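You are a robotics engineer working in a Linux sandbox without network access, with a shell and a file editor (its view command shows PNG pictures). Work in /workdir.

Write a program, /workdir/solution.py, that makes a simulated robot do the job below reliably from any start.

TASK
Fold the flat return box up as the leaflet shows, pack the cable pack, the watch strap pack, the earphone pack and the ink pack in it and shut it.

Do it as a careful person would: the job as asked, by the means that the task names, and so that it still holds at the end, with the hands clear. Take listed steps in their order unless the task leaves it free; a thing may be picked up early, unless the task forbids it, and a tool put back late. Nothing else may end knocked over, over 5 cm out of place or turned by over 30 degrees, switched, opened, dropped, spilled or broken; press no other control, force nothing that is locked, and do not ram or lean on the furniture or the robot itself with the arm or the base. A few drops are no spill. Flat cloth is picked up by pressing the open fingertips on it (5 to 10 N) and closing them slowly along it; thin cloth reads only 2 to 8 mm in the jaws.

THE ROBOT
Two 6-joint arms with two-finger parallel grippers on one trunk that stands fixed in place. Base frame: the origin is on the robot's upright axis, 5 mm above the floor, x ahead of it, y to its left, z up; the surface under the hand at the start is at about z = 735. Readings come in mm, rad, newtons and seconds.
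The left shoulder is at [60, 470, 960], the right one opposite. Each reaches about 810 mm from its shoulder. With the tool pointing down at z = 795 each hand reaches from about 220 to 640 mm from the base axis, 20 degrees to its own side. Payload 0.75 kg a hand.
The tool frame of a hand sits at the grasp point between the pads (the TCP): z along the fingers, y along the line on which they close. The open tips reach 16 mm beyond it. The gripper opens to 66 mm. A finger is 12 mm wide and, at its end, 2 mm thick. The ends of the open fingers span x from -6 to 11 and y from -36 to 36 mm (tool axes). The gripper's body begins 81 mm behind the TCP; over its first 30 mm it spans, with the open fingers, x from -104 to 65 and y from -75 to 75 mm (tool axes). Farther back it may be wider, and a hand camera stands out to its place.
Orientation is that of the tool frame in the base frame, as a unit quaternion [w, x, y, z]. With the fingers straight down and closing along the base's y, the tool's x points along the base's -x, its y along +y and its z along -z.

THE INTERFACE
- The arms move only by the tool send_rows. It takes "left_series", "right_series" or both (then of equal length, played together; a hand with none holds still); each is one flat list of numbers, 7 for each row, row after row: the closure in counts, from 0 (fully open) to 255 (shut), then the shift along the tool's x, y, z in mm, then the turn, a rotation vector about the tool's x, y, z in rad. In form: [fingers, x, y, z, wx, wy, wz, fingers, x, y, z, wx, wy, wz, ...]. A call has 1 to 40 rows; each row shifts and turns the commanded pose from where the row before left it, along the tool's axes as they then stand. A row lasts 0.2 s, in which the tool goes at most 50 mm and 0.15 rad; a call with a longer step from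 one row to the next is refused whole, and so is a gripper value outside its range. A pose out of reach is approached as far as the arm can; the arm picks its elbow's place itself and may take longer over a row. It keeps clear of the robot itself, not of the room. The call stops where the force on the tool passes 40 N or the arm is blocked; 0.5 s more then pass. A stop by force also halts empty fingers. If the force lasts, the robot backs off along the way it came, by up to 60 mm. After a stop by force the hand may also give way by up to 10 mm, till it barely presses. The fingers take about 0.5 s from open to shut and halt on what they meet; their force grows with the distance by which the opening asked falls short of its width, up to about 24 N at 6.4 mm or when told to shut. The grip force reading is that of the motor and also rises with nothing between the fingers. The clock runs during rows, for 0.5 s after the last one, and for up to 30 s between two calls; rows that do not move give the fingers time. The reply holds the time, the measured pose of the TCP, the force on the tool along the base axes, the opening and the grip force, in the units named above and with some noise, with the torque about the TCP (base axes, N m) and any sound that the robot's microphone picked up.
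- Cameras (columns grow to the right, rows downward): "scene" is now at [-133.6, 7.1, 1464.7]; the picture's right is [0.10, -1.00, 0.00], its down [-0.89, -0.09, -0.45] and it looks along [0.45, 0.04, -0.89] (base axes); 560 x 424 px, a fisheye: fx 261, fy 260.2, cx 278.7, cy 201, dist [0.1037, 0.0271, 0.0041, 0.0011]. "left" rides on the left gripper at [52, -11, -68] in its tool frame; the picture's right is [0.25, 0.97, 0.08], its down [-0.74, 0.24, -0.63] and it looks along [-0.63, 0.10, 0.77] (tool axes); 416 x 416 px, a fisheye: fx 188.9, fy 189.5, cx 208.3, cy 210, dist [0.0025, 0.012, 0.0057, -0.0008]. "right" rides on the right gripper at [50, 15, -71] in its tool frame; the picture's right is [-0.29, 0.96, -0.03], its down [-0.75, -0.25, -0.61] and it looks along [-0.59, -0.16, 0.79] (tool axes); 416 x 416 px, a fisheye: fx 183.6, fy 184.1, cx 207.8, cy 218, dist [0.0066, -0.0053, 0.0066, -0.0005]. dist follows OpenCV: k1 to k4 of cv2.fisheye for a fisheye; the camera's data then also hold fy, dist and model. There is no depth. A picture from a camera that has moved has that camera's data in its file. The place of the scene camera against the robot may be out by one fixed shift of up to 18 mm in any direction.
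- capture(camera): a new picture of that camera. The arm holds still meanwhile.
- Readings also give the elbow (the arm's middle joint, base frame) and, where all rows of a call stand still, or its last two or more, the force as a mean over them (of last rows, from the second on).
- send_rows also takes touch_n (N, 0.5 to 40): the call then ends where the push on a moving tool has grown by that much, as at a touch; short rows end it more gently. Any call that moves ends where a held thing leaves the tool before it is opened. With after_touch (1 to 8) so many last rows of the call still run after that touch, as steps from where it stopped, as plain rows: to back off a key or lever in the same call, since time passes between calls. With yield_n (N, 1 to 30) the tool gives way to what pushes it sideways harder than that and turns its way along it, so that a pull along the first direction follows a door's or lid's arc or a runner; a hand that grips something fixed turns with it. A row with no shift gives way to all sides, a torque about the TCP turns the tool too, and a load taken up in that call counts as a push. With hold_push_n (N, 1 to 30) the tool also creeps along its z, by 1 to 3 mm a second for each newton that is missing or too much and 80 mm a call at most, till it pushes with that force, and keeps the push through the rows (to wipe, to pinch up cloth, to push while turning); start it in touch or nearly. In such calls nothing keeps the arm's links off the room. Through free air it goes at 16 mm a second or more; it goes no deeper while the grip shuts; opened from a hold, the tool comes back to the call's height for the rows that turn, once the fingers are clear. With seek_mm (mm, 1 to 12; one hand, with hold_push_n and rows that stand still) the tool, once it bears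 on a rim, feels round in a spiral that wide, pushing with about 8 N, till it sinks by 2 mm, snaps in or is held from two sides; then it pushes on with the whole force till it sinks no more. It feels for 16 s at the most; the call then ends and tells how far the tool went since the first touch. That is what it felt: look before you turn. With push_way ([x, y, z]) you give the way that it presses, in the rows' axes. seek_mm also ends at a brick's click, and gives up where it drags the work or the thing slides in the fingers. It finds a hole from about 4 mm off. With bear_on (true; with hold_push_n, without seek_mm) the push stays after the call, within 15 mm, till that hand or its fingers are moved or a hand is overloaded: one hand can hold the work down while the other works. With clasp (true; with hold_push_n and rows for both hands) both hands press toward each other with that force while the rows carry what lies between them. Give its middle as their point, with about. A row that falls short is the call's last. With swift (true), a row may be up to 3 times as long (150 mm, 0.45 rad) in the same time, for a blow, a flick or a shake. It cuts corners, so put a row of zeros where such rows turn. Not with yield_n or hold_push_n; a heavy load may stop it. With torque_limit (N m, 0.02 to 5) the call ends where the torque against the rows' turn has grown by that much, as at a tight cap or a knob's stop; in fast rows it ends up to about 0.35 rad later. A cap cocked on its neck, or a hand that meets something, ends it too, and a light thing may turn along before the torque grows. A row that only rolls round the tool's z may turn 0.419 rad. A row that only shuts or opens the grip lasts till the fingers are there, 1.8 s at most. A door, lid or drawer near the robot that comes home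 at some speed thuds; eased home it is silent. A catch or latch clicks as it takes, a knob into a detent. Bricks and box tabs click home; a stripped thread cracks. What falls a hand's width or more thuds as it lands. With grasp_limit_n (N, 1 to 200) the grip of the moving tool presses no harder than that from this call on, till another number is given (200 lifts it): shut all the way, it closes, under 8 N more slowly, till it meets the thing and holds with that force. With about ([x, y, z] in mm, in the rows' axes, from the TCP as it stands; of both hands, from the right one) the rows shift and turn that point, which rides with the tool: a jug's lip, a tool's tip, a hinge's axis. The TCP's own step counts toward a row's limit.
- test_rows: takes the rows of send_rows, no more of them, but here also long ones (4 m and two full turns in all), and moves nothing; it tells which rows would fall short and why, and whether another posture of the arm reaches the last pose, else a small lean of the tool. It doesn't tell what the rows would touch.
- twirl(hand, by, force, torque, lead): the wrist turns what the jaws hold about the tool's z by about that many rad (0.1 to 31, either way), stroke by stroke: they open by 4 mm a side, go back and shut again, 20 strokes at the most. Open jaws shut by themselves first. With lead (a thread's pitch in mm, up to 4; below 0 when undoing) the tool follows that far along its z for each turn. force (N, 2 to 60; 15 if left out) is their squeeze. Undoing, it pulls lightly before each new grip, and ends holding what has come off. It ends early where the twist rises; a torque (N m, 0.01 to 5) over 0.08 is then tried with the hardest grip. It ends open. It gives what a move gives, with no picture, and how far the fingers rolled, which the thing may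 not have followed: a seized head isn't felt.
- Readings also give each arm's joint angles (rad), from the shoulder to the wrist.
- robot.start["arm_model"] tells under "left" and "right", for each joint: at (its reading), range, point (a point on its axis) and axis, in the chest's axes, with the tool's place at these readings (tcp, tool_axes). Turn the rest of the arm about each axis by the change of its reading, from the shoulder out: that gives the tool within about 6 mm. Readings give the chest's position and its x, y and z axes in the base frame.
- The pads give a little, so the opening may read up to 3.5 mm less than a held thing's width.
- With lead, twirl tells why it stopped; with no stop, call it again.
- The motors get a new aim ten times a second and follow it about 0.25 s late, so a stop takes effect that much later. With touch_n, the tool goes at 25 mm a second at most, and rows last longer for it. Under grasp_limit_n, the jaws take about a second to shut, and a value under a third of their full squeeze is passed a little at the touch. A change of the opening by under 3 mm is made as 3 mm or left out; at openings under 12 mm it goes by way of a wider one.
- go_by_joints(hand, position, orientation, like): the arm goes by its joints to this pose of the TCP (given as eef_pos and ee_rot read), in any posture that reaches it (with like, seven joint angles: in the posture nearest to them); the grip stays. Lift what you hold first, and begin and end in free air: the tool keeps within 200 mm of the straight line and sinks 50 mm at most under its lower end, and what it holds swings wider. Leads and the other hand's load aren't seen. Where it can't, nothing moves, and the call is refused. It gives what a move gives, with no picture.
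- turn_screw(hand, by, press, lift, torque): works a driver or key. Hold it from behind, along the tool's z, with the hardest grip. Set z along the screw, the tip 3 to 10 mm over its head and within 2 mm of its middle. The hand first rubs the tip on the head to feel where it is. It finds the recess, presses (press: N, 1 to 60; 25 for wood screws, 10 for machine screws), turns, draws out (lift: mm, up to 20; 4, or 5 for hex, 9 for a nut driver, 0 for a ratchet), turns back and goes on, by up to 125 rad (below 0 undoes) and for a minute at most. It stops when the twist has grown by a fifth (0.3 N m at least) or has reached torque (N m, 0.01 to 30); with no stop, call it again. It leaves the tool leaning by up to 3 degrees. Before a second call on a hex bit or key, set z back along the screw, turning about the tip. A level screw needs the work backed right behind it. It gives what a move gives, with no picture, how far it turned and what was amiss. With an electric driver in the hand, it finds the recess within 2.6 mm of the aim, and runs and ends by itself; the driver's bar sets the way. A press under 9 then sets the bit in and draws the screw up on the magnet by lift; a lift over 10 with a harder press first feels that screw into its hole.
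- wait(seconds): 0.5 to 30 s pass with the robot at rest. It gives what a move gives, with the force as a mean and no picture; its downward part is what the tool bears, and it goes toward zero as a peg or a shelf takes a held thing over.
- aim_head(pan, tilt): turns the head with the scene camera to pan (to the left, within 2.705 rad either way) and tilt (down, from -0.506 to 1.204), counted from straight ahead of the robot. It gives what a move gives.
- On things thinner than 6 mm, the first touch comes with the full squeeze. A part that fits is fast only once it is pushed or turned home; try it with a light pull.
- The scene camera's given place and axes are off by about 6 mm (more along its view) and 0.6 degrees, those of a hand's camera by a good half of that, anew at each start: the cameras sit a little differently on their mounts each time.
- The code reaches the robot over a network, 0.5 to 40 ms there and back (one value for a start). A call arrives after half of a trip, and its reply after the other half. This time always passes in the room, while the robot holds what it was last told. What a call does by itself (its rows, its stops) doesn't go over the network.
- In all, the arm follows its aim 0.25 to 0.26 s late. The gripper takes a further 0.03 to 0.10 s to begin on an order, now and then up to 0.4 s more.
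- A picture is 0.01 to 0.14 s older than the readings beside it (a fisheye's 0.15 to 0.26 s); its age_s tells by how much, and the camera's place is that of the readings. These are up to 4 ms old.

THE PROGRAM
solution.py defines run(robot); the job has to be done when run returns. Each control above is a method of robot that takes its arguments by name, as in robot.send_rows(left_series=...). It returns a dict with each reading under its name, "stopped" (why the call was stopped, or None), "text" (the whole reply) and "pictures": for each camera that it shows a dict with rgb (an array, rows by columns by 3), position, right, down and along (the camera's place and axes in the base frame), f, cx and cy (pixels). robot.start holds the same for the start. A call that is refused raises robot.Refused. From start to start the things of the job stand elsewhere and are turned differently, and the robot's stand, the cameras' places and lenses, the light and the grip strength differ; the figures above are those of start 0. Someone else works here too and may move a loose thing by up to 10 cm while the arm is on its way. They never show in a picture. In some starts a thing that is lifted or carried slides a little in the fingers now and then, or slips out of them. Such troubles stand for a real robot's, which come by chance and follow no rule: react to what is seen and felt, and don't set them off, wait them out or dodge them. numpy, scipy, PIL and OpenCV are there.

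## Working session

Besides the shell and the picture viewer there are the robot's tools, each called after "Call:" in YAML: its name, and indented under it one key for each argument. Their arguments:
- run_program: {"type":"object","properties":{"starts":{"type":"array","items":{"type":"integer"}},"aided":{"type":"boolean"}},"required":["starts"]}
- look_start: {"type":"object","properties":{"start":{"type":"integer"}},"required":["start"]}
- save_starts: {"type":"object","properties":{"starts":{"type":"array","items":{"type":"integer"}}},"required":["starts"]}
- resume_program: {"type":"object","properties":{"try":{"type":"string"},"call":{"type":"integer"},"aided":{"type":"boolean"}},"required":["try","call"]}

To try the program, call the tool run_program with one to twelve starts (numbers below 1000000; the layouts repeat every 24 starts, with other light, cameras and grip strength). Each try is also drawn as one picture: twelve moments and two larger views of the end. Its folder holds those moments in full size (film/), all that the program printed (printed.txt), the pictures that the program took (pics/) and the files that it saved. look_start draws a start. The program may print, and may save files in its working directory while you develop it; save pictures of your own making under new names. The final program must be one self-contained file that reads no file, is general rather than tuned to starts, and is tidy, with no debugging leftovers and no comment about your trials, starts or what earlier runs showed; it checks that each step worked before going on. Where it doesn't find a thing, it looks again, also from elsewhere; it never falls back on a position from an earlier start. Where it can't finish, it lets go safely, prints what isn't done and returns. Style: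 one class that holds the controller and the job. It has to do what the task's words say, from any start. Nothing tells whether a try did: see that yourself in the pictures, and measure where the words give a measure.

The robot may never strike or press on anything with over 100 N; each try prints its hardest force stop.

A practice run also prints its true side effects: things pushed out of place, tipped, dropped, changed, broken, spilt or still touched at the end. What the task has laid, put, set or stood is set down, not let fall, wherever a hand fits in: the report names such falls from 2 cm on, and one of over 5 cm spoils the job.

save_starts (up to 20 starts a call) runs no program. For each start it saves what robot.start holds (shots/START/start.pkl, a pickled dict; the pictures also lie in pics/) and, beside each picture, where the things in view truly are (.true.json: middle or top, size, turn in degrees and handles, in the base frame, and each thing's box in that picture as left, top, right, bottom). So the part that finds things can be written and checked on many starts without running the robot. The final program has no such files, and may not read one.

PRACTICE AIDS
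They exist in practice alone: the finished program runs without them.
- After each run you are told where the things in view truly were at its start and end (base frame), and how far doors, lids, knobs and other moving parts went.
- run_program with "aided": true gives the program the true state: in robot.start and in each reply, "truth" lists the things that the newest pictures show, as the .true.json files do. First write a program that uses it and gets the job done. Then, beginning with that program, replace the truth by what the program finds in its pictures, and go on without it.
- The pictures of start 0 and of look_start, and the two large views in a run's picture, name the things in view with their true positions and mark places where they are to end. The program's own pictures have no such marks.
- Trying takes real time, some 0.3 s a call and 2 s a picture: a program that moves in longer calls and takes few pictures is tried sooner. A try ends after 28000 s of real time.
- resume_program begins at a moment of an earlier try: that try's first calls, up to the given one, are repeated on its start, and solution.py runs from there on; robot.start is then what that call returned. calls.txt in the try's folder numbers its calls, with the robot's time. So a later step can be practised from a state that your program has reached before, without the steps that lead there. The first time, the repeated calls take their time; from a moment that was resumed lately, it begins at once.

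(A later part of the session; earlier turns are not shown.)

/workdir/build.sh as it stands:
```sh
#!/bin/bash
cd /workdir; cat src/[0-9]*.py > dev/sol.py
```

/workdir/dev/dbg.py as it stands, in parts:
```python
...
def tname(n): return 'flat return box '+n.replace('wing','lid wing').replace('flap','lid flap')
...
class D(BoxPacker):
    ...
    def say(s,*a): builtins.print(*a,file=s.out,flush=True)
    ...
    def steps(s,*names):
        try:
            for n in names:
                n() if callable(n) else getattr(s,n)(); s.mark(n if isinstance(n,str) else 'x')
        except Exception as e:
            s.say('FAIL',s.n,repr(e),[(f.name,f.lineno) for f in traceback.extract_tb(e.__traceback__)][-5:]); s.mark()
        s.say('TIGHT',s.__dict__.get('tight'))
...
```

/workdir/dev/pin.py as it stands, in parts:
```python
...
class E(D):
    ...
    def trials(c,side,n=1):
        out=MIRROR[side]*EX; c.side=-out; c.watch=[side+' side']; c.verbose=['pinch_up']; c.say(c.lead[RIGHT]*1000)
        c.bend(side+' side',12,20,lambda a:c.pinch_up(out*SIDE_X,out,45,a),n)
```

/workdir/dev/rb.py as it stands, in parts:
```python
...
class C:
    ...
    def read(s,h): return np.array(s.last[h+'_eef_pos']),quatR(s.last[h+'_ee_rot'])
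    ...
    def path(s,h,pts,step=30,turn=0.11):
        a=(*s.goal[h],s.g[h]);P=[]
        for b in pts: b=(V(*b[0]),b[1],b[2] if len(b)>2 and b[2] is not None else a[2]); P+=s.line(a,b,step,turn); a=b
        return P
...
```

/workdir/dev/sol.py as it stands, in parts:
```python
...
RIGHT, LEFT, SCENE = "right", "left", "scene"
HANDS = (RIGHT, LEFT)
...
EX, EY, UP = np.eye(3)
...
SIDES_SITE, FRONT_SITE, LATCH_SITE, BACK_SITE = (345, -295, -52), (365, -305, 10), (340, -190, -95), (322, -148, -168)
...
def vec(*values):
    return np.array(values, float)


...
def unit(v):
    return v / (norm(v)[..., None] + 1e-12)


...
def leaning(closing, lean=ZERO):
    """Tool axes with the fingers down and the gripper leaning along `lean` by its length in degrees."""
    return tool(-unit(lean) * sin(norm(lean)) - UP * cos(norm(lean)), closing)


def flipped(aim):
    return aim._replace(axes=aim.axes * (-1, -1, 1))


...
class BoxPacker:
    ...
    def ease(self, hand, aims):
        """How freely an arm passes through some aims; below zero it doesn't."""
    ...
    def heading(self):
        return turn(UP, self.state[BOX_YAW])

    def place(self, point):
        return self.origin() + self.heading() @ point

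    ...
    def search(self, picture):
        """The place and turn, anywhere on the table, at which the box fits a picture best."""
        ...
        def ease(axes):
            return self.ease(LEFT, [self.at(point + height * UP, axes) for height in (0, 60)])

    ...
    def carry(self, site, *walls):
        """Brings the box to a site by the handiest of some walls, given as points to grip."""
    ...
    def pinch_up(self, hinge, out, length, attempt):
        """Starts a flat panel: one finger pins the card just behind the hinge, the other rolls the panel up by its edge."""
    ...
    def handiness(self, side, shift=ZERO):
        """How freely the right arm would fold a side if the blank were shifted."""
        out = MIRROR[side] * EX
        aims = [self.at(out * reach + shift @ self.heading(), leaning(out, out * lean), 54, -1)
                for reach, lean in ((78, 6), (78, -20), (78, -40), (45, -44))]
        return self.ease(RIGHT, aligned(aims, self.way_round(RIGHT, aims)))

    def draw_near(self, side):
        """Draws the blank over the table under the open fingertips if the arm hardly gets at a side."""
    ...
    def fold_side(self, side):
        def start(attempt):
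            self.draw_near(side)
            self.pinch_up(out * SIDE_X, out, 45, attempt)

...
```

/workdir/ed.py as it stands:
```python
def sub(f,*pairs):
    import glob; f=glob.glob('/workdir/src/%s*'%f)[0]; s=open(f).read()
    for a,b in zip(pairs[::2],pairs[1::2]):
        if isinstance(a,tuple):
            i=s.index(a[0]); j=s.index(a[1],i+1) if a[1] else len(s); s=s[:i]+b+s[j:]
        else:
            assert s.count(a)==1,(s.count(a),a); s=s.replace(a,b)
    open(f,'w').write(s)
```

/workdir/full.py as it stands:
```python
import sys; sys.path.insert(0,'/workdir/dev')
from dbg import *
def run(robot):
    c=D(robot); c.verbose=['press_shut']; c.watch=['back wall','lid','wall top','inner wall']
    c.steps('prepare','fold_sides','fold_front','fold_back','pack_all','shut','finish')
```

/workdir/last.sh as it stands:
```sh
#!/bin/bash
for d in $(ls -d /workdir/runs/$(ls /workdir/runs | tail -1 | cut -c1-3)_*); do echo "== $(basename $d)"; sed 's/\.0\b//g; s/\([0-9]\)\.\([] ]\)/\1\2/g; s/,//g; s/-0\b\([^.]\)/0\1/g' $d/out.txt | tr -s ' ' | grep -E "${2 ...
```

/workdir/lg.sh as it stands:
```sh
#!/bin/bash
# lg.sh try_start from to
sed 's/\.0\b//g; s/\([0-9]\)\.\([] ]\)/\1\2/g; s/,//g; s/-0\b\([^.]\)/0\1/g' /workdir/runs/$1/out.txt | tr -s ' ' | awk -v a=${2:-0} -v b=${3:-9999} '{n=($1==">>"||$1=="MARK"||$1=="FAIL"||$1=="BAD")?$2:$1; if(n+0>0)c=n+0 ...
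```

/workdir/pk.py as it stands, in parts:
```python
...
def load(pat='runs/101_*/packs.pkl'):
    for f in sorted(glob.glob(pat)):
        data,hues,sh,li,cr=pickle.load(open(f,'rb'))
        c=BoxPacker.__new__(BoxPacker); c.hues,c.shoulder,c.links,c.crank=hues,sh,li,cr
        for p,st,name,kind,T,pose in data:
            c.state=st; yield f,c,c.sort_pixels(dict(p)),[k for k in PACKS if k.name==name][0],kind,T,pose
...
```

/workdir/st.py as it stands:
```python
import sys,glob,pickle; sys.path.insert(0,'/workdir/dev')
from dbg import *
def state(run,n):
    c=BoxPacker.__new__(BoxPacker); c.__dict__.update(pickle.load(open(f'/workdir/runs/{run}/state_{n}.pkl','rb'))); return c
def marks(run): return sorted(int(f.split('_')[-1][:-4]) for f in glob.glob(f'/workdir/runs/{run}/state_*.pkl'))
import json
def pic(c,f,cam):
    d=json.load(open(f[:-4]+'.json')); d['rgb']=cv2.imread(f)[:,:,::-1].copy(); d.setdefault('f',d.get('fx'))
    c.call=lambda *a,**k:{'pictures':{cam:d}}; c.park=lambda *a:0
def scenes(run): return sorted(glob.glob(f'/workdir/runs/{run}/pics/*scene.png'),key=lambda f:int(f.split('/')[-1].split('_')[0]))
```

View /workdir/v/a.png

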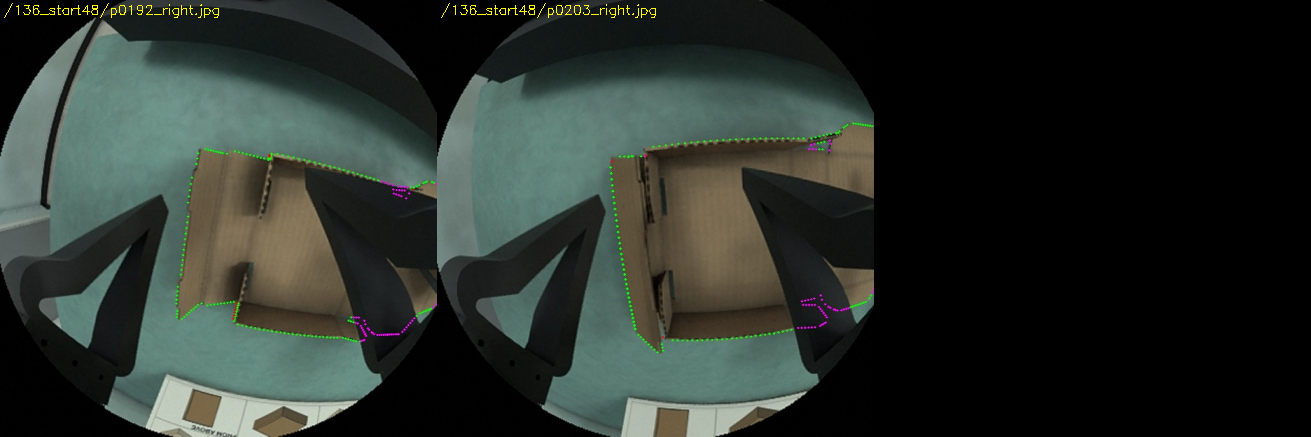

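```bash
cd /workdir && cat > t25.py <<'E'
from st import *
import sys
for run in sorted(glob.glob('runs/1[123][0-9]_*')):
    run=run[5:]; out=[]; last=None
    for f in sorted(glob.glob(f'runs/{run}/u0*.pkl')):
        n=int(f[-8:-4])
        if not 130<n<300: continue
        T=pickle.load(open(f,'rb'))[2]
        v=[T.get(tname(k),{}).get('now') for k in FRONT]
        if None in v: continue
        v=np.round(v).astype(int)
        if v.sum()>4 and (last is None or abs(v-last).max()>3): out.append('%d:%d/%d/%d'%(n,*v)); last=v
        if v[0]>85: break
    if len(out)>2: print(run,*out)
E
python t25.py; for s in 48 46 55; do ./lg.sh 136_start$s 135 230 | grep 'send r' | tail -9 | cut -c1-100; echo; done
```

```text
 159 send r [ -2 -134.7 7.4] e [-2 4 1] g 65.9 0 F [1 0 1] ls? rs? iw-0
 162 send r [ -3.4 -136.5 0.3] e [-3 -1 -2] g 55.4 9 F [ 0 -3 10] ls? rs? iw0
 163 send r [ -3.4 -139.4 1.3] e [ 0 -5 3] g 51.5 0 F [ 2 -3 18] ls? rs? iw0
 164 send r [ -3.3 -138.7 -0.5] e [ 0 -4 0] g 51.5 0 F [ 3 -5 28] ls? rs? iw0
 165 send r [ -3.4 -138.5 -0.6] e [ 0 -4 0] g 51.1 9 F [ 1 -7 25] ls? rs? iw0
 166 send r [ -3.1 -132.2 19 ] e [ 0 -2 0] g 46 8 F [ 2 -5 20] ls? rs? iw16
 167 send r [ -1 -140.2 16.9] e [ 2 -3 3] g 55 0 F [-1 0 -2] ls? rs? iw1
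 168 send r [ -1 -140.2 17 ] e [ 2 -3 3] g 55 0 F [0 0 -3] ls? rs? iw1

 180 send r [ -1.2 -138.1 7 ] e [-1 1 1] g 65.7 0 F [ 0 -1 2] ls? rs? iw-0
 182 send r [ -0.4 -137.7 0.9] e [0 -2 -1] g 52.5 5 F [ 4 -5 7] ls? rs? iw0
 183 send r [ -0.5 -139.1 1.6] e [0 -2 3] g 51.2 0 F [-8 -2 23] ls? rs? iw-0
 184 send r [ -0.2 -139 0.1] e [ 0 -2 0] g 51.2 1 F [ 1 -4 30] ls? rs? iw-0
 185 send r [ -0.5 -140.4 0.1] e [ 0 -3 0] g 47.2 9 F [ 3 -6 21] ls? rs? iw-0
 186 send r [ -0.7 -132.4 18 ] e [0 0 0] g 44.2 10 F [ 0 -5 22] ls? rs? iw45
 187 send r [ 0.9 -139 14.6] e [1 0 1] g 51.2 0 F [ 0 1 -2] ls? rs? iw19
 188 send r [ 0.9 -139 14.6] e [1 0 1] g 51.2 0 F [-1 1 -2] ls? rs? iw19

 138 send r [-103.4 2.7 18.3] e [-1 2 3] g 51.5 0 F [ 1 0 -3] ls20 rs87 iw0
 197 send r [ -0.3 -137.3 5.6] e [0 1 -1] g 65.8 0 F [ 1 0 1] ls? rs? iw0
 200 send r [ 0.1 -137.3 2 ] e [ 0 -2 0] g 53.2 6 F [ 3 -4 8] ls? rs? iw0
 201 send r [ 0.1 -138.4 3.2] e [ 0 -2 4] g 51.5 0 F [-5 -2 21] ls? rs? iw-0
 202 send r [ -0.1 -138.2 1.5] e [0 -2 0] g 51.5 1 F [ 5 -4 22] ls? rs? iw-0
 203 send r [ -0.1 -138 1.5] e [0 -2 0] g 51 8 F [ 4 -4 25] ls? rs? iw-0
 204 send r [ -0.4 -132.8 20.5] e [0 -3 0] g 45 8 F [ 2 -7 21] ls? rs? iw29
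 205 send r [ 2.1 -136 18.8] e [2 1 3] g 55 0 F [0 -1 -3] ls? rs? iw9
 206 send r [ 2.3 -136.1 18.9] e [2 1 3] g 55 0 F [0 0 -3] ls? rs? iw9
```

```bash
cd /workdir && python - <<'E'
from st import *
T=pickle.load(open('runs/136_start48/u0192.pkl','rb'))[2]
print([T.get(tname(k),{}).get('now') for k in FRONT], sorted(glob.glob('runs/136_start48/u0*.pkl'))[-12:])
E
sed -i 's/if len(out)>2: print/if len(out)>1: print/' t25.py; python t25.py
```

```text
[None, 31.2, 11.3] ['runs/136_start48/u0128.pkl', 'runs/136_start48/u0135.pkl', 'runs/136_start48/u0146.pkl', 'runs/136_start48/u0158.pkl', 'runs/136_start48/u0170.pkl', 'runs/136_start48/u0180.pkl', 'runs/136_start48/u0192.pkl', 'runs/136_start48/u0203.pkl', 'runs/136_start48/u0211.pkl', 'runs/136_start48/u0223.pkl', 'runs/136_start48/u0231.pkl', 'runs/136_start48/u0241.pkl']
```

```bash
cd /workdir && cat > t25.py <<'E'
from st import *
import sys
for run in sorted(glob.glob('runs/1[123][0-9]_*')):
    run=run[5:]; out=[]; last=None
    for f in sorted(glob.glob(f'runs/{run}/u0*.pkl')):
        n=int(f[-8:-4])
        if not 130<n<300: continue
        T=pickle.load(open(f,'rb'))[2]
        v=[T.get(tname(k),{}).get('now') for k in FRONT[1:]]
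        if None in v: continue
        v=np.round(v).astype(int)
        if v.sum()>170: break
        if v.sum()>2 and (last is None or abs(v-last).max()>2): out.append('%d:%d/%d'%(n,*v)); last=v
    if len(out)>1: print(run,*out)
E
python t25.py
```

```text
110_start25 186:2/12 197:4/39
110_start26 208:2/12 220:5/37
110_start27 212:-1/14 224:1/39
110_start28 173:-1/14 185:1/38
112_start27 192:-2/13 202:1/40
112_start28 176:4/11 188:7/37
112_start29 195:1/12 207:4/38
112_start30 187:-1/14 199:1/40
112_start32 199:-1/14 211:1/37
112_start33 207:3/12 219:5/39
113_start33 205:-1/14 217:1/39
113_start34 191:1/12 201:3/40
113_start36 181:-1/14 193:1/39
113_start37 235:-1/13 247:1/38
113_start38 213:-1/15 224:1/39
113_start40 180:-1/15 192:1/37
126_start33 207:-1/14 219:1/40
126_start35 185:5/8 197:9/34
126_start38 192:0/13 204:3/41
126_start39 199:-1/14 211:1/37
126_start40 173:-1/14 183:1/37
126_start42 198:-1/14 210:1/39
126_start43 179:-1/15 189:1/37
136_start44 222:5/9 234:8/34
136_start45 205:3/12 216:6/37
136_start46 200:-1/15 212:1/41
136_start47 185:2/12 197:5/37
136_start48 180:10/2 192:31/11 203:55/30
136_start49 215:4/10 227:7/36
136_start50 186:3/11 198:6/36
136_start55 218:6/7 230:10/35
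```

```bash
cd /workdir && cat > t26.py <<'E'
import glob,re,sys,numpy as np
for f in sorted(glob.glob(f'runs/{sys.argv[1]}_*/out.txt')):
    L=open(f).read().split('\n'); cur=[]; box=''
    for l in L:
        m=re.match(r'\s+(\d+) send r \[(.*?)\] e \[(.*?)\] g (\S+) (\S+) F \[(.*?)\] (.*)',l)
        if m: cur.append((np.array(m[2].split(),float),np.array(m[3].split(),float),float(m[4]),np.array(m[6].split(),float),m[7])); continue
        m=re.match(r'(\d+) \d+s \[(.*?)\] e (\S+ \S+)',l)
        if m:
            nb=np.array(m[2].split(),float).astype(int)
            if len(cur)>=7:
                p=cur[0][0]; k=int(abs(p[1])>abs(p[0])); sg=np.sign(p[k]); name='iw' if k else 'ls' if sg<0 else 'rs'
                a=cur[-4]; b=cur[-3]
                print(f[14:16],m[1],name,*box,'moved',*(nb-box),'| touch pin %.0f'%(abs(cur[1][0][k])-cur[1][2]/2),'pin %.0f out %.0f z %.1f g %.1f F %.0f %.0f'%(abs(a[0][k])-a[2]/2,abs(a[0][k])+a[2]/2,a[0][2],a[2],a[3][k]*sg,a[3][2]),'| end g %.0f F %.0f'%(b[2],b[3][2]),re.search(name+r'(\S+)',b[4])[1])
            cur=[]; box=nb
E
python t26.py 136
```

```text
44 69 rs 427 -214 -164 moved 6 0 0 | touch pin 82 pin 82 out 131 z 0.1 g 49.0 F -2 23 | end g 42 F 23 49
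44 123 ls 343 -292 -52 moved 9 -5 1 | touch pin 78 pin 76 out 124 z -0.1 g 48.0 F 4 25 | end g 35 F 13 6
44 135 ls 352 -297 -51 moved 8 -7 1 | touch pin 78 pin 74 out 125 z -0.0 g 50.6 F 3 27 | end g 41 F 20 55
44 212 iw 359 -301 9 moved 0 1 0 | touch pin 113 pin 117 out 166 z -0.9 g 48.3 F 6 22 | end g 45 F 20 33
45 64 rs 420 -272 -199 moved 11 -3 0 | touch pin 80 pin 77 out 127 z 1.2 g 49.6 F -1 26 | end g 42 F 17 49
45 113 ls 346 -295 -52 moved 8 -3 1 | touch pin 80 pin 79 out 128 z 1.3 g 49.3 F 4 33 | end g 34 F 21 0
45 125 ls 354 -298 -51 moved 11 -8 1 | touch pin 76 pin 74 out 125 z 0.9 g 51.0 F 5 25 | end g 44 F 21 51
45 195 iw 361 -302 9 moved 0 0 0 | touch pin 109 pin 114 out 165 z 0.2 g 51.6 F 7 29 | end g 46 F 26 38
46 66 rs 408 -301 -67 moved -2 6 -1 | touch pin 78 pin 76 out 126 z -0.0 g 49.8 F 4 28 | end g 34 F 17 8
46 76 rs 406 -295 -68 moved -1 9 -1 | touch pin 77 pin 77 out 125 z 0.0 g 47.9 F 4 29 | end g 42 F 22 56
46 120 ls 346 -298 -52 moved 8 -10 2 | touch pin 77 pin 73 out 122 z 0.1 g 49.2 F 4 29 | end g 42 F 20 48
46 190 iw 363 -305 10 moved 0 0 0 | touch pin 111 pin 117 out 164 z 0.1 g 47.2 F 6 21 | end g 44 F 22 45
47 64 rs 489 -247 -121 moved 5 6 0 | touch pin 76 pin 79 out 129 z 1.2 g 50.5 F 9 26 | end g 47 F 25 54
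47 106 ls 345 -295 -53 moved 6 -7 2 | touch pin 78 pin 78 out 128 z 1.1 g 49.6 F 6 26 | end g 42 F 22 49
47 175 iw 365 -306 9 moved 0 1 1 | touch pin 110 pin 114 out 166 z 0.9 g 51.9 F 6 28 | end g 44 F 19 41
48 58 rs 333 -184 -73 moved 0 10 0 | touch pin 76 pin 78 out 128 z 0.2 g 49.5 F 4 22 | end g 44 F 22 52
48 99 ls 343 -295 -52 moved 11 -8 2 | touch pin 76 pin 75 out 122 z -0.1 g 46.8 F 6 28 | end g 42 F 22 49
48 170 iw 361 -304 9 moved 0 2 0 | touch pin 109 pin 113 out 164 z -0.6 g 51.1 F 7 25 | end g 46 F 20 16
49 70 rs 343 -189 -106 moved 6 11 0 | touch pin 78 pin 77 out 126 z 1.7 g 49.1 F 1 28 | end g 42 F 24 49
49 113 ls 343 -295 -53 moved 8 -3 2 | touch pin 79 pin 78 out 127 z 1.8 g 49.1 F 4 32 | end g 34 F 16 0
49 127 ls 351 -298 -51 moved 3 -5 1 | touch pin 78 pin 77 out 128 z 1.5 g 51.1 F 3 35 | end g 34 F 11 6
49 138 ls 354 -303 -50 moved 4 -4 1 | touch pin 80 pin 80 out 127 z 1.7 g 47.6 F 3 28 | end g 42 F 21 53
49 205 iw 364 -306 10 moved 0 1 0 | touch pin 112 pin 114 out 165 z 1.0 g 51.5 F 6 31 | end g 45 F 20 35
50 65 rs 447 -270 -133 moved 9 8 1 | touch pin 79 pin 80 out 130 z -0.2 g 49.5 F 1 24 | end g 43 F 26 52
50 104 ls 346 -297 -53 moved 8 -7 2 | touch pin 77 pin 76 out 124 z -0.2 g 48.6 F 5 32 | end g 42 F 25 47
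50 176 iw 364 -303 9 moved 0 1 -1 | touch pin 110 pin 114 out 165 z -0.5 g 50.4 F 7 32 | end g 45 F 21 37
55 64 rs 479 -290 -195 moved 11 -1 -1 | touch pin 77 pin 78 out 128 z 1.8 g 50.0 F 1 28 | end g 42 F 25 49
55 115 ls 344 -297 -52 moved 8 -7 1 | touch pin 78 pin 76 out 125 z 1.9 g 49.2 F 4 30 | end g 34 F 17 0
55 128 ls 352 -304 -51 moved 7 -5 1 | touch pin 78 pin 79 out 128 z 1.9 g 49.8 F 3 33 | end g 34 F 18 0
55 140 ls 359 -309 -50 moved 6 -6 0 | touch pin 80 pin 79 out 127 z 1.8 g 47.5 F 3 30 | end g 42 F 23 48
55 208 iw 370 -309 8 moved 0 1 0 | touch pin 111 pin 112 out 164 z 1.5 g 51.0 F 4 25 | end g 45 F 21 29
```

```bash
cd /workdir && cat dev/pin.py; for s in 55 49 45 44; do python -c "
from st import *
print($s,[m for m in marks('136_start$s') if 85<m<135])"; done
```

```text
from dbg import *
class E(D):
    def tr(s,n): return super().tr(n)+' outer '+str(s.fingertip(RIGHT,-s.side))+' box'+str(((s.truebox()[:3]+s.off[:3]-s.origin())@s.heading()).round() if s.truebox() is not None else '')
    def trials(c,side,n=1):
        out=MIRROR[side]*EX; c.side=-out; c.watch=[side+' side']; c.verbose=['pinch_up']; c.say(c.lead[RIGHT]*1000)
        c.bend(side+' side',12,20,lambda a:c.pinch_up(out*SIDE_X,out,45,a),n)
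55 [87, 95, 102, 115, 128]
49 [92, 100, 113, 127]
45 [93, 99, 113, 125, 131]
44 [90, 96, 102, 109, 123]
```

```bash
cd /workdir && cat > e1.py <<'E'
from ed import sub
sub(3,'self.pinch_up(-117.5 * EY, -EY, 46.5, attempt)','self.pinch_up(-121 * EY, -EY, 44, attempt)',
'for ask in (span, shut, shut)]}, grasp_limit_n=10)','for ask in (span, shut, shut)]}, grasp_limit_n=squeeze)',
'behind, shut = (5, 6.5, 3.5)[attempt % 3], length - 10','behind, squeeze, shut = (5, 3.5, 6.5)[attempt % 3], (13, 10)[attempt % 2], length - 10')
E
python e1.py && ./build.sh; cat > solution.py <<'E'
import sys; sys.path.insert(0,'/workdir/dev')
from pin import *
def run(robot):
    t=robot.start['time_s']
    def when(r,n): return float([l for l in open(f'/workdir/runs/{r}/calls.txt') if l.startswith(f'{n} ')][0].split()[1])
    st=min([('136_start55',102),('136_start49',100),('136_start45',99),('136_start44',109)],key=lambda s:abs(when(*s)-t))
    c=E(robot,st); c.say(st); c.steps(lambda:c.trials('left',1))
E
for p in "55 102" "49 100" "45 99" "44 109"; do set -- $p; grep "^$2 " runs/136_start$1/calls.txt; done
```

```text
102 205.3 s capture
100 190.7 s capture
99 199.6 s capture
109 244.9 s capture
```

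Call:
resume_program:
  try: "136_start55"
  call: 102
  aided: true

```text
start 55: the program ran to its end; ended at 232 s after 14 calls; force stops 0; side effects: goods tray was pushed out of place; picture: runs/137_start55/film.png
truly, at the start (base frame, mm): flat return box middle [479.0, -287.0, 745.0], turned 165.0 degrees; cable pack middle [437.0, 9.0, 757.0], turned -157.0 degrees; flat return box inside top [479.0, -289.0, 747.0], turned 165.0 degrees; watch strap pack middle [438.0, 94.0, 757.0], turned -55.0 degrees; earphone pack middle [544.0, 22.0, 758.0], turned 133.0 degrees; ink pack middle [533.0, 102.0, 758.0], turned 10.0 degrees; flat return box right front ear middle [398.0, -168.0, 745.0], turned to -0.0 degrees (shut 90.0, open 0.0); flat return box right side middle [374.0, -259.0, 745.0], turned to 0.0 degrees (shut 90.0, open 0.0); goods tray middle [484.0, 44.0, 750.0], turned 95.0 degrees; flat return box front wall middle [502.0, -198.0, 745.0], turned to -0.0 degrees (shut 90.0, open 0.0); flat return box wall top middle [509.0, -173.0, 745.0], turned to -0.0 degrees (shut 90.0, open 0.0); flat return box inner wall middle [515.0, -148.0, 745.0], turned to 0.0 degrees (shut 90.0, open 0.0); flat return box right back ear middle [351.0, -348.0, 745.0], turned to 0.0 degrees (shut 90.0, open 0.0); flat return box back wall middle [456.0, -376.0, 745.0], turned to -0.0 degrees (shut 90.0, open 0.0); flat return box left front ear middle [609.0, -223.0, 745.0], turned to -0.0 degrees (shut 90.0, open 0.0); flat return box right lid wing middle [338.0, -437.0, 745.0], turned to 0.0 degrees (shut 90.0, open 0.0)
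truly, at the end (base frame, mm): flat return box middle [353.0, -304.0, 745.0], turned -50.0 degrees; cable pack middle [293.0, 110.0, 757.0], turned -156.0 degrees; flat return box inside top [354.0, -303.0, 747.0], turned -50.0 degrees; watch strap pack middle [293.0, 189.0, 757.0], turned -56.0 degrees; earphone pack middle [401.0, 122.0, 758.0], turned 133.0 degrees; ink pack middle [390.0, 201.0, 758.0], turned 11.0 degrees; flat return box front wall middle [283.0, -363.0, 745.0], turned to 0.2 degrees (shut 90.0, open 0.0); flat return box right side middle [410.0, -371.0, 768.0], turned to 86.9 degrees (shut 90.0, open 0.0); flat return box wall top middle [263.0, -380.0, 745.0], turned to 0.1 degrees (shut 90.0, open 0.0); flat return box right front ear middle [341.0, -435.0, 768.0], turned to -9.7 degrees (shut 90.0, open 0.0); flat return box inner wall middle [244.0, -396.0, 746.0], turned to 0.1 degrees (shut 90.0, open 0.0); flat return box left side middle [283.0, -221.0, 749.0], turned to 9.1 degrees (shut 90.0, open 0.0); flat return box left front ear middle [211.0, -282.0, 749.0], turned to 0.6 degrees (shut 90.0, open 0.0); flat return box back wall middle [423.0, -245.0, 745.0], turned to 0.0 degrees (shut 90.0, open 0.0); flat return box right back ear middle [482.0, -316.0, 767.0], turned to -10.0 degrees (shut 90.0, open 0.0); flat return box left back ear middle [353.0, -162.0, 749.0], turned to 0.2 degrees (shut 90.0, open 0.0)
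truly, parts that move: flat return box right front ear turns from 90 (shut) to 0 (open) degrees: -0 at the start, -24.1 to 0.1 on the way, -9.7 at the end; flat return box right side turns from 90 (shut) to 0 (open) degrees: 0 at the start, 0 to 146.5 on the way, 86.9 at the end; flat return box front wall turns from 90 (shut) to 0 (open) degrees: -0 at the start, -0 to 0.4 on the way, 0.2 at the end; flat return box wall top turns from 90 (shut) to 0 (open) degrees: -0 at the start, -0 to 0.1 on the way, 0.1 at the end; flat return box inner wall turns from 90 (shut) to 0 (open) degrees: 0 at the start, 0 to 0.1 on the way, 0.1 at the end; flat return box right back ear turns from 90 (shut) to 0 (open) degrees: 0 at the start, -24.6 to 0 on the way, -10 at the end; flat return box back wall turns from 90 (shut) to 0 (open) degrees: -0 at the start, -0 to -0 on the way, 0 at the end; flat return box left front ear turns from 90 (shut) to 0 (open) degrees: -0 at the start, -0 to 0.6 on the way, 0.6 at the end
```

Call:
resume_program:
  try: "136_start49"
  call: 100
  aided: true

```text
start 49: the program ran to its end; ended at 217 s after 13 calls; force stops 0; side effects: goods tray was pushed out of place; picture: runs/138_start49/film.png
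truly, at the start (base frame, mm): flat return box middle [343.0, -191.0, 744.0], turned -106.0 degrees; cable pack middle [370.0, 58.0, 756.0], turned -146.0 degrees; flat return box inside top [345.0, -192.0, 745.0], turned -106.0 degrees; watch strap pack middle [375.0, 141.0, 756.0], turned -53.0 degrees; earphone pack middle [481.0, 36.0, 756.0], turned -149.0 degrees; ink pack middle [484.0, 135.0, 756.0], turned -168.0 degrees; goods tray middle [422.0, 88.0, 748.0], turned 82.0 degrees; flat return box left front ear middle [282.0, -61.0, 744.0], turned to -0.0 degrees (shut 90.0, open 0.0); flat return box front wall middle [255.0, -166.0, 744.0], turned to -0.0 degrees (shut 90.0, open 0.0); flat return box left side middle [373.0, -86.0, 744.0], turned to 0.0 degrees (shut 90.0, open 0.0); flat return box wall top middle [230.0, -159.0, 744.0], turned to -0.0 degrees (shut 90.0, open 0.0); flat return box inner wall middle [205.0, -153.0, 744.0], turned to -0.0 degrees (shut 90.0, open 0.0); flat return box right side middle [314.0, -296.0, 744.0], turned to 0.0 degrees (shut 90.0, open 0.0); flat return box right front ear middle [223.0, -271.0, 744.0], turned to -0.0 degrees (shut 90.0, open 0.0); flat return box back wall middle [432.0, -216.0, 744.0], turned to -0.0 degrees (shut 90.0, open 0.0); flat return box left back ear middle [460.0, -111.0, 744.0], turned to 0.0 degrees (shut 90.0, open 0.0)
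truly, at the end (base frame, mm): flat return box middle [348.0, -301.0, 744.0], turned -52.0 degrees; cable pack middle [285.0, 119.0, 756.0], turned -146.0 degrees; flat return box inside top [350.0, -300.0, 746.0], turned -52.0 degrees; watch strap pack middle [291.0, 199.0, 756.0], turned -54.0 degrees; earphone pack middle [397.0, 97.0, 756.0], turned -148.0 degrees; ink pack middle [401.0, 194.0, 756.0], turned -167.0 degrees; flat return box front wall middle [276.0, -358.0, 744.0], turned to 0.1 degrees (shut 90.0, open 0.0); flat return box right side middle [402.0, -370.0, 767.0], turned to 87.3 degrees (shut 90.0, open 0.0); flat return box right front ear middle [333.0, -433.0, 766.0], turned to -13.4 degrees (shut 90.0, open 0.0); flat return box wall top middle [256.0, -374.0, 744.0], turned to -0.0 degrees (shut 90.0, open 0.0); flat return box inner wall middle [236.0, -389.0, 744.0], turned to -0.0 degrees (shut 90.0, open 0.0); flat return box left side middle [281.0, -215.0, 744.0], turned to 0.1 degrees (shut 90.0, open 0.0); flat return box left front ear middle [207.0, -273.0, 744.0], turned to 0.4 degrees (shut 90.0, open 0.0); flat return box back wall middle [420.0, -244.0, 744.0], turned to 0.0 degrees (shut 90.0, open 0.0); flat return box right back ear middle [477.0, -318.0, 766.0], turned to -13.4 degrees (shut 90.0, open 0.0); flat return box left back ear middle [352.0, -159.0, 744.0], turned to 0.1 degrees (shut 90.0, open 0.0)
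truly, parts that move: flat return box left front ear turns from 90 (shut) to 0 (open) degrees: -0 at the start, -0 to 0.4 on the way, 0.4 at the end; flat return box front wall turns from 90 (shut) to 0 (open) degrees: -0 at the start, -0 to 0.2 on the way, 0.1 at the end; flat return box left side turns from 90 (shut) to 0 (open) degrees: 0 at the start, 0 to 0.3 on the way, 0.1 at the end; flat return box wall top turns from 90 (shut) to 0 (open) degrees: -0 at the start, -0 to -0 on the way, -0 at the end; flat return box inner wall turns from 90 (shut) to 0 (open) degrees: -0 at the start, -0 to -0 on the way, -0 at the end; flat return box right side turns from 90 (shut) to 0 (open) degrees: 0 at the start, 0 to 147 on the way, 87.3 at the end; flat return box right front ear turns from 90 (shut) to 0 (open) degrees: -0 at the start, -29.7 to -0 on the way, -13.4 at the end; flat return box back wall turns from 90 (shut) to 0 (open) degrees: -0 at the start, -0 to -0 on the way, 0 at the end
```

Call:
resume_program:
  try: "136_start45"
  call: 99
  aided: true

```text
start 45: the program ran to its end; ended at 225 s after 13 calls; force stops 0; side effects: goods tray was pushed out of place; picture: runs/139_start45/film.png
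truly, at the start (base frame, mm): flat return box middle [418.0, -274.0, 743.0], turned 161.0 degrees; cable pack middle [472.0, 74.0, 755.0], turned -81.0 degrees; flat return box inside top [418.0, -276.0, 745.0], turned 161.0 degrees; watch strap pack middle [464.0, -9.0, 754.0], turned 164.0 degrees; earphone pack middle [342.0, 79.0, 755.0], turned 80.0 degrees; ink pack middle [369.0, 12.0, 754.0], turned -174.0 degrees; flat return box right side middle [315.0, -238.0, 743.0], turned to 0.0 degrees (shut 90.0, open 0.0); flat return box front wall middle [448.0, -188.0, 743.0], turned to -0.0 degrees (shut 90.0, open 0.0); flat return box back wall middle [388.0, -361.0, 743.0], turned to -0.0 degrees (shut 90.0, open 0.0); flat return box wall top middle [457.0, -163.0, 743.0], turned to -0.0 degrees (shut 90.0, open 0.0); flat return box right front ear middle [346.0, -149.0, 743.0], turned to -0.0 degrees (shut 90.0, open 0.0); flat return box right back ear middle [285.0, -325.0, 743.0], turned to 0.0 degrees (shut 90.0, open 0.0); flat return box inner wall middle [465.0, -139.0, 743.0], turned to 0.0 degrees (shut 90.0, open 0.0); flat return box left side middle [521.0, -310.0, 743.0], turned to 0.0 degrees (shut 90.0, open 0.0); goods tray middle [417.0, 41.0, 747.0], turned -89.0 degrees; flat return box left front ear middle [552.0, -221.0, 743.0], turned to -0.0 degrees (shut 90.0, open 0.0)
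truly, at the end (base frame, mm): flat return box middle [352.0, -303.0, 743.0], turned -51.0 degrees; cable pack middle [396.0, 173.0, 755.0], turned -82.0 degrees; flat return box inside top [353.0, -302.0, 745.0], turned -51.0 degrees; watch strap pack middle [387.0, 90.0, 754.0], turned 163.0 degrees; earphone pack middle [267.0, 180.0, 755.0], turned 79.0 degrees; ink pack middle [293.0, 112.0, 754.0], turned -174.0 degrees; flat return box front wall middle [280.0, -360.0, 743.0], turned to 0.1 degrees (shut 90.0, open 0.0); flat return box right side middle [406.0, -371.0, 766.0], turned to 88.0 degrees (shut 90.0, open 0.0); flat return box wall top middle [260.0, -376.0, 743.0], turned to -0.0 degrees (shut 90.0, open 0.0); flat return box right front ear middle [337.0, -434.0, 765.0], turned to -12.6 degrees (shut 90.0, open 0.0); flat return box inner wall middle [240.0, -392.0, 743.0], turned to -0.0 degrees (shut 90.0, open 0.0); flat return box left side middle [284.0, -218.0, 748.0], turned to 13.3 degrees (shut 90.0, open 0.0); flat return box left front ear middle [211.0, -277.0, 748.0], turned to 0.2 degrees (shut 90.0, open 0.0); flat return box back wall middle [424.0, -246.0, 743.0], turned to -0.0 degrees (shut 90.0, open 0.0); flat return box right back ear middle [480.0, -319.0, 765.0], turned to -12.4 degrees (shut 90.0, open 0.0); flat return box left back ear middle [356.0, -161.0, 749.0], turned to 0.4 degrees (shut 90.0, open 0.0)
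truly, parts that move: flat return box right side turns from 90 (shut) to 0 (open) degrees: 0 at the start, 0 to 148.3 on the way, 88 at the end; flat return box front wall turns from 90 (shut) to 0 (open) degrees: -0 at the start, -0 to 0.2 on the way, 0.1 at the end; flat return box back wall turns from 90 (shut) to 0 (open) degrees: -0 at the start, -0.1 to -0 on the way, -0 at the end; flat return box wall top turns from 90 (shut) to 0 (open) degrees: -0 at the start, -0 to -0 on the way, -0 at the end; flat return box right front ear turns from 90 (shut) to 0 (open) degrees: -0 at the start, -27.9 to -0 on the way, -12.6 at the end; flat return box right back ear turns from 90 (shut) to 0 (open) degrees: 0 at the start, -28.6 to 0 on the way, -12.4 at the end; flat return box inner wall turns from 90 (shut) to 0 (open) degrees: 0 at the start, 0 to 0 on the way, -0 at the end; flat return box left side turns from 90 (shut) to 0 (open) degrees: 0 at the start, 0 to 13.3 on the way, 13.3 at the end
```

```bash
cd /workdir && python t26.py '13[789]'; head -qn1 runs/13[789]_*/out.txt; ./last.sh 20 | cut -c1-150
```

```text
('136_start55', 102)
('136_start49', 100)
('136_start45', 99)
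== 139_start45
('136_start45' 99)
[[-4.3 4.3 2.2 4.2 1 -1.9]
 [-4.5 5.1 -4.6 -3.5 -2.6 -2.7]]
 100 send r [-71.5 0.9 7.4] e [4 1 0] g 62.9 0 F [0 1 1] ls0 outer [-134.3 1 5.3] box[0 0 0]
 102 send r [-77.7 0.2 2.5] e [-1 0 -1] g 53.4 9 F [-4 2 9] ls0 outer [-131.1 0.1 0.9] box[0 0 0]
 103 send r [-79 0.3 5.6] e [-1 0 3] g 49.9 0 F [ 1 -9 25] ls0 outer [-128.6 0.4 -0.2] box[ 3 -1 0]
 104 send r [-77.6 0 2.5] e [0 0 0] g 50.8 1 F [-3 5 14] ls0 outer [-128.3 0.1 -0.2] box[ 3 -1 0]
 105 send r [-77.8 -0.2 2.5] e [ 0 0 0] g 49.9 11 F [-6 3 29] ls0 outer [-127.6 -0.1 -0.1] box[ 3 -1 0]
 106 send r [-79.8 -2.1 3.6] e [ 3 -2 -5] g 33.6 0 F [-3 2 16] ls13 outer [-103.8 -3 27.1] box[ 8 0 0]
 107 send r [-80.3 0.7 4 ] e [-2 1 1] g 53.6 0 F [0 1 -2] ls13 outer [-127.5 0.6 29.2] box[7 1 0]
 108 send r [-80.4 0.7 4 ] e [-2 1 1] g 53.6 0 F [ 1 0 -1] ls13 outer [-127.6 0.7 29.3] box[7 1 0]
left side: it slipped from the fingers
112 225s [ 354 -300 -51] e 1 1 0 140/1 ls=13(13)
MARK 112 x 225
TIGHT NoneTraceback (most recent call last):
  File "/workdir/t26.py", line 13, in <module>
    print(f[14:16],m[1],name,*box,'moved',*(nb-box),'| touch pin %.0f'%(abs(cur[1][0][k])-cur[1][2]/2),'pin %.0f out %.0f z %.1f g %.1f F %.0f %.0f'%(abs(a[0][k])-a[2]/2,abs(a[0][k])+a[2]/2,a[0][2],a[2],a[3][k]*sg,a[3][2]),'| end g %.0f F %.0f'%(b[2],b[3][2]),re.search(name+r'(\S+)',b[4])[1])
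                                            ~~^~~~
numpy._core._exceptions._UFuncNoLoopError: ufunc 'subtract' did not contain a loop with signature matching types (dtype('int64'), dtype('<U1')) -> None
```

```bash
cd /workdir && cat > t27.py <<'E'
from st import *
c=state('136_start45',93); c.aim[LEFT]=Aim(vec(*PARKED[LEFT]),leaning(EY),0)
for yaw in (-25,-10,10):
    print('yaw',yaw,'x=',*range(400,501,20))
    for y in (-260,-290,-320):
        row=[]
        for x in range(400,501,20):
            c.state[[40,41,43]]=x,y,yaw
            p=c.place(-105*EX); r=unit((p-c.shoulder[RIGHT])*(1,1,0))
            g=c.at(vec(87,0,25),leaning(EX),32)
            row.append('%.2f/%.1f/%.2f'%(c.handiness(LEFT),r@c.heading()@-EX,max(c.ease(RIGHT,[g]),c.ease(RIGHT,[flipped(g)]))))
        print(y,*row)
E
python t27.py
```

```text
yaw -25 x= 400 420 440 460 480 500
-260 0.29/-0.3/0.30 0.30/-0.4/0.30 0.30/-0.4/0.30 0.29/-0.4/0.30 0.23/-0.5/0.30 0.16/-0.5/0.29
-290 0.27/-0.4/0.30 0.29/-0.4/0.30 0.29/-0.5/0.30 0.29/-0.5/0.30 0.26/-0.5/0.30 0.20/-0.5/0.30
-320 0.22/-0.4/0.30 0.25/-0.5/0.30 0.28/-0.5/0.30 0.29/-0.5/0.30 0.28/-0.6/0.30 0.22/-0.6/0.30
yaw -10 x= 400 420 440 460 480 500
-260 0.23/-0.6/0.30 0.26/-0.6/0.30 0.28/-0.6/0.30 0.24/-0.7/0.30 0.18/-0.7/0.29 0.11/-0.7/0.23
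-290 0.18/-0.6/0.29 0.21/-0.7/0.29 0.24/-0.7/0.29 0.27/-0.7/0.29 0.22/-0.7/0.29 0.15/-0.8/0.27
-320 0.14/-0.7/0.29 0.16/-0.7/0.29 0.19/-0.8/0.29 0.23/-0.8/0.29 0.24/-0.8/0.29 0.18/-0.8/0.29
yaw 10 x= 400 420 440 460 480 500
-260 0.13/-0.9/0.29 0.16/-0.9/0.29 0.19/-0.9/0.29 0.21/-0.9/0.29 0.14/-0.9/0.26 0.06/-0.9/0.18
-290 0.09/-0.9/0.29 0.12/-0.9/0.29 0.15/-0.9/0.29 0.18/-0.9/0.29 0.18/-1.0/0.29 0.11/-1.0/0.23
-320 0.05/-0.9/0.29 0.08/-1.0/0.29 0.12/-1.0/0.29 0.15/-1.0/0.29 0.19/-1.0/0.29 0.15/-1.0/0.27
```

```bash
cd /workdir && cat > t28.py <<'E'
from st import *
seen={}
for run in sorted(glob.glob('runs/1[123][0-9]_*/out.txt')):
    m=re.search(r'MARK (\d+) prepare',open(run).read())
    if m: seen[int(run.split('start')[1][:-8])%24]=(run[5:-8],int(m[1]))
for k in sorted(seen):
    c=state(*seen[k]); h=c.handiness(RIGHT),c.handiness(LEFT); s0=c.state[[40,41,43]].round()
    c.fly=c.go=c.survey=lambda *a,**k:0
    c.draw_near(RIGHT); p=c.place(105*EX); r=unit((p-c.shoulder[RIGHT])*(1,1,0))
    print(k,s0,'%.2f %.2f'%h,'->',c.state[40:42].round(),'%.2f rad %.1f edge x %.0f'%(c.handiness(RIGHT),r@c.heading()@EX,c.place(135*EX)[0]))
E
python t28.py; cat > e1.py <<'E'
from ed import sub
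sub(0,'''SIDES_SITE, FRONT_SITE, LATCH_SITE, BACK_SITE = (345, -295, -52), (365, -305, 10), (340, -190, -95), (322, -148, -168)
''','''TURNING_SITE, SIDE_SITE, FRONT_SITE = (345, -300, -10), (430, -300, -10), (365, -305, 10)
LATCH_SITE, BACK_SITE = (340, -190, -95), (322, -148, -168)
''')
sub(3,('''        first, second = sorted(HANDS''','''    def fold_ear'''),'''        self.fold_side(RIGHT)
        for site in (TURNING_SITE, SIDE_SITE):
            self.carry(site, vec(87, 0, 25))
        self.fold_side(LEFT)

''','grasp_limit_n=squeeze)\n        foot','grasp_limit_n=10)\n        foot',
'behind, squeeze, shut = (5, 3.5, 6.5)[attempt % 3], (13, 10)[attempt % 2], length - 10','behind, shut = (5, 3.5, 6.5)[attempt % 3], length - 10')
E
python e1.py && ./build.sh
```

```text
0 [ 333. -184.  -73.] 0.30 0.18 -> [ 333. -184.] 0.30 rad -0.2 edge x 373
1 [ 343. -189. -106.] 0.15 0.03 -> [ 343. -189.] 0.15 rad -0.8 edge x 307
2 [ 447. -270. -133.] 0.16 -0.03 -> [ 447. -270.] 0.16 rad -0.9 edge x 356
3 [ 331. -153. -182.] -0.16 0.17 -> [ 406. -153.] 0.21 rad -0.6 edge x 271
4 [ 320. -117.  -89.] 0.26 0.10 -> [ 320. -117.] 0.26 rad -0.7 edge x 323
5 [ 483. -255. -188.] 0.13 0.03 -> [ 483. -255.] 0.13 rad -0.7 edge x 349
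6 [ 463. -266. -111.] 0.27 0.15 -> [ 463. -266.] 0.27 rad -0.6 edge x 414
7 [ 479. -290. -195.] 0.24 0.13 -> [ 479. -290.] 0.24 rad -0.7 edge x 349
8 [ 315. -178.  -74.] 0.22 0.17 -> [ 315. -178.] 0.22 rad -0.3 edge x 352
9 [ 371. -109. -104.] 0.14 0.02 -> [ 371. -109.] 0.14 rad -0.8 edge x 339
10 [ 334. -283.  -57.] 0.27 0.26 -> [ 334. -283.] 0.27 rad 0.3 edge x 407
11 [ 482. -304. -183.] 0.22 0.03 -> [ 482. -304.] 0.22 rad -0.9 edge x 347
12 [ 344. -212. -182.] -0.07 0.10 -> [ 394. -212.] 0.23 rad -0.6 edge x 259
13 [ 375. -245. -159.] 0.09 -0.13 -> [ 400. -195.] 0.20 rad -0.9 edge x 275
14 [ 365. -232.  -98.] 0.16 0.09 -> [ 365. -232.] 0.16 rad -0.5 edge x 346
15 [ 520. -290. -197.] 0.07 -0.09 -> [ 470. -290.] 0.24 rad -0.6 edge x 341
16 [ 329. -156.  -66.] 0.30 0.20 -> [ 329. -156.] 0.30 rad -0.2 edge x 383
18 [ 413. -365. -138.] 0.03 -0.07 -> [ 413. -165.] 0.15 rad -1.0 edge x 312
19 [ 440. -180. -164.] 0.14 -0.02 -> [ 440. -180.] 0.14 rad -0.9 edge x 311
20 [ 355. -397. -163.] -0.22 -0.24 -> [ 430. -197.] 0.16 rad -0.9 edge x 300
21 [ 420. -272. -199.] 0.29 0.13 -> [ 420. -272.] 0.29 rad -0.5 edge x 292
22 [ 408. -301.  -67.] 0.29 0.28 -> [ 408. -301.] 0.29 rad 0.2 edge x 462
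23 [ 489. -247. -121.] 0.13 -0.02 -> [ 489. -247.] 0.13 rad -0.8 edge x 419
```

```bash
cd /workdir && sed -i "s/c.verbose=\['press_shut'\]; c.watch=\[.*\]/c.verbose=['pinch_up']; c.watch=['left side','right side','inner wall']/" full.py; cp full.py solution.py
```

```text
(no output)
```

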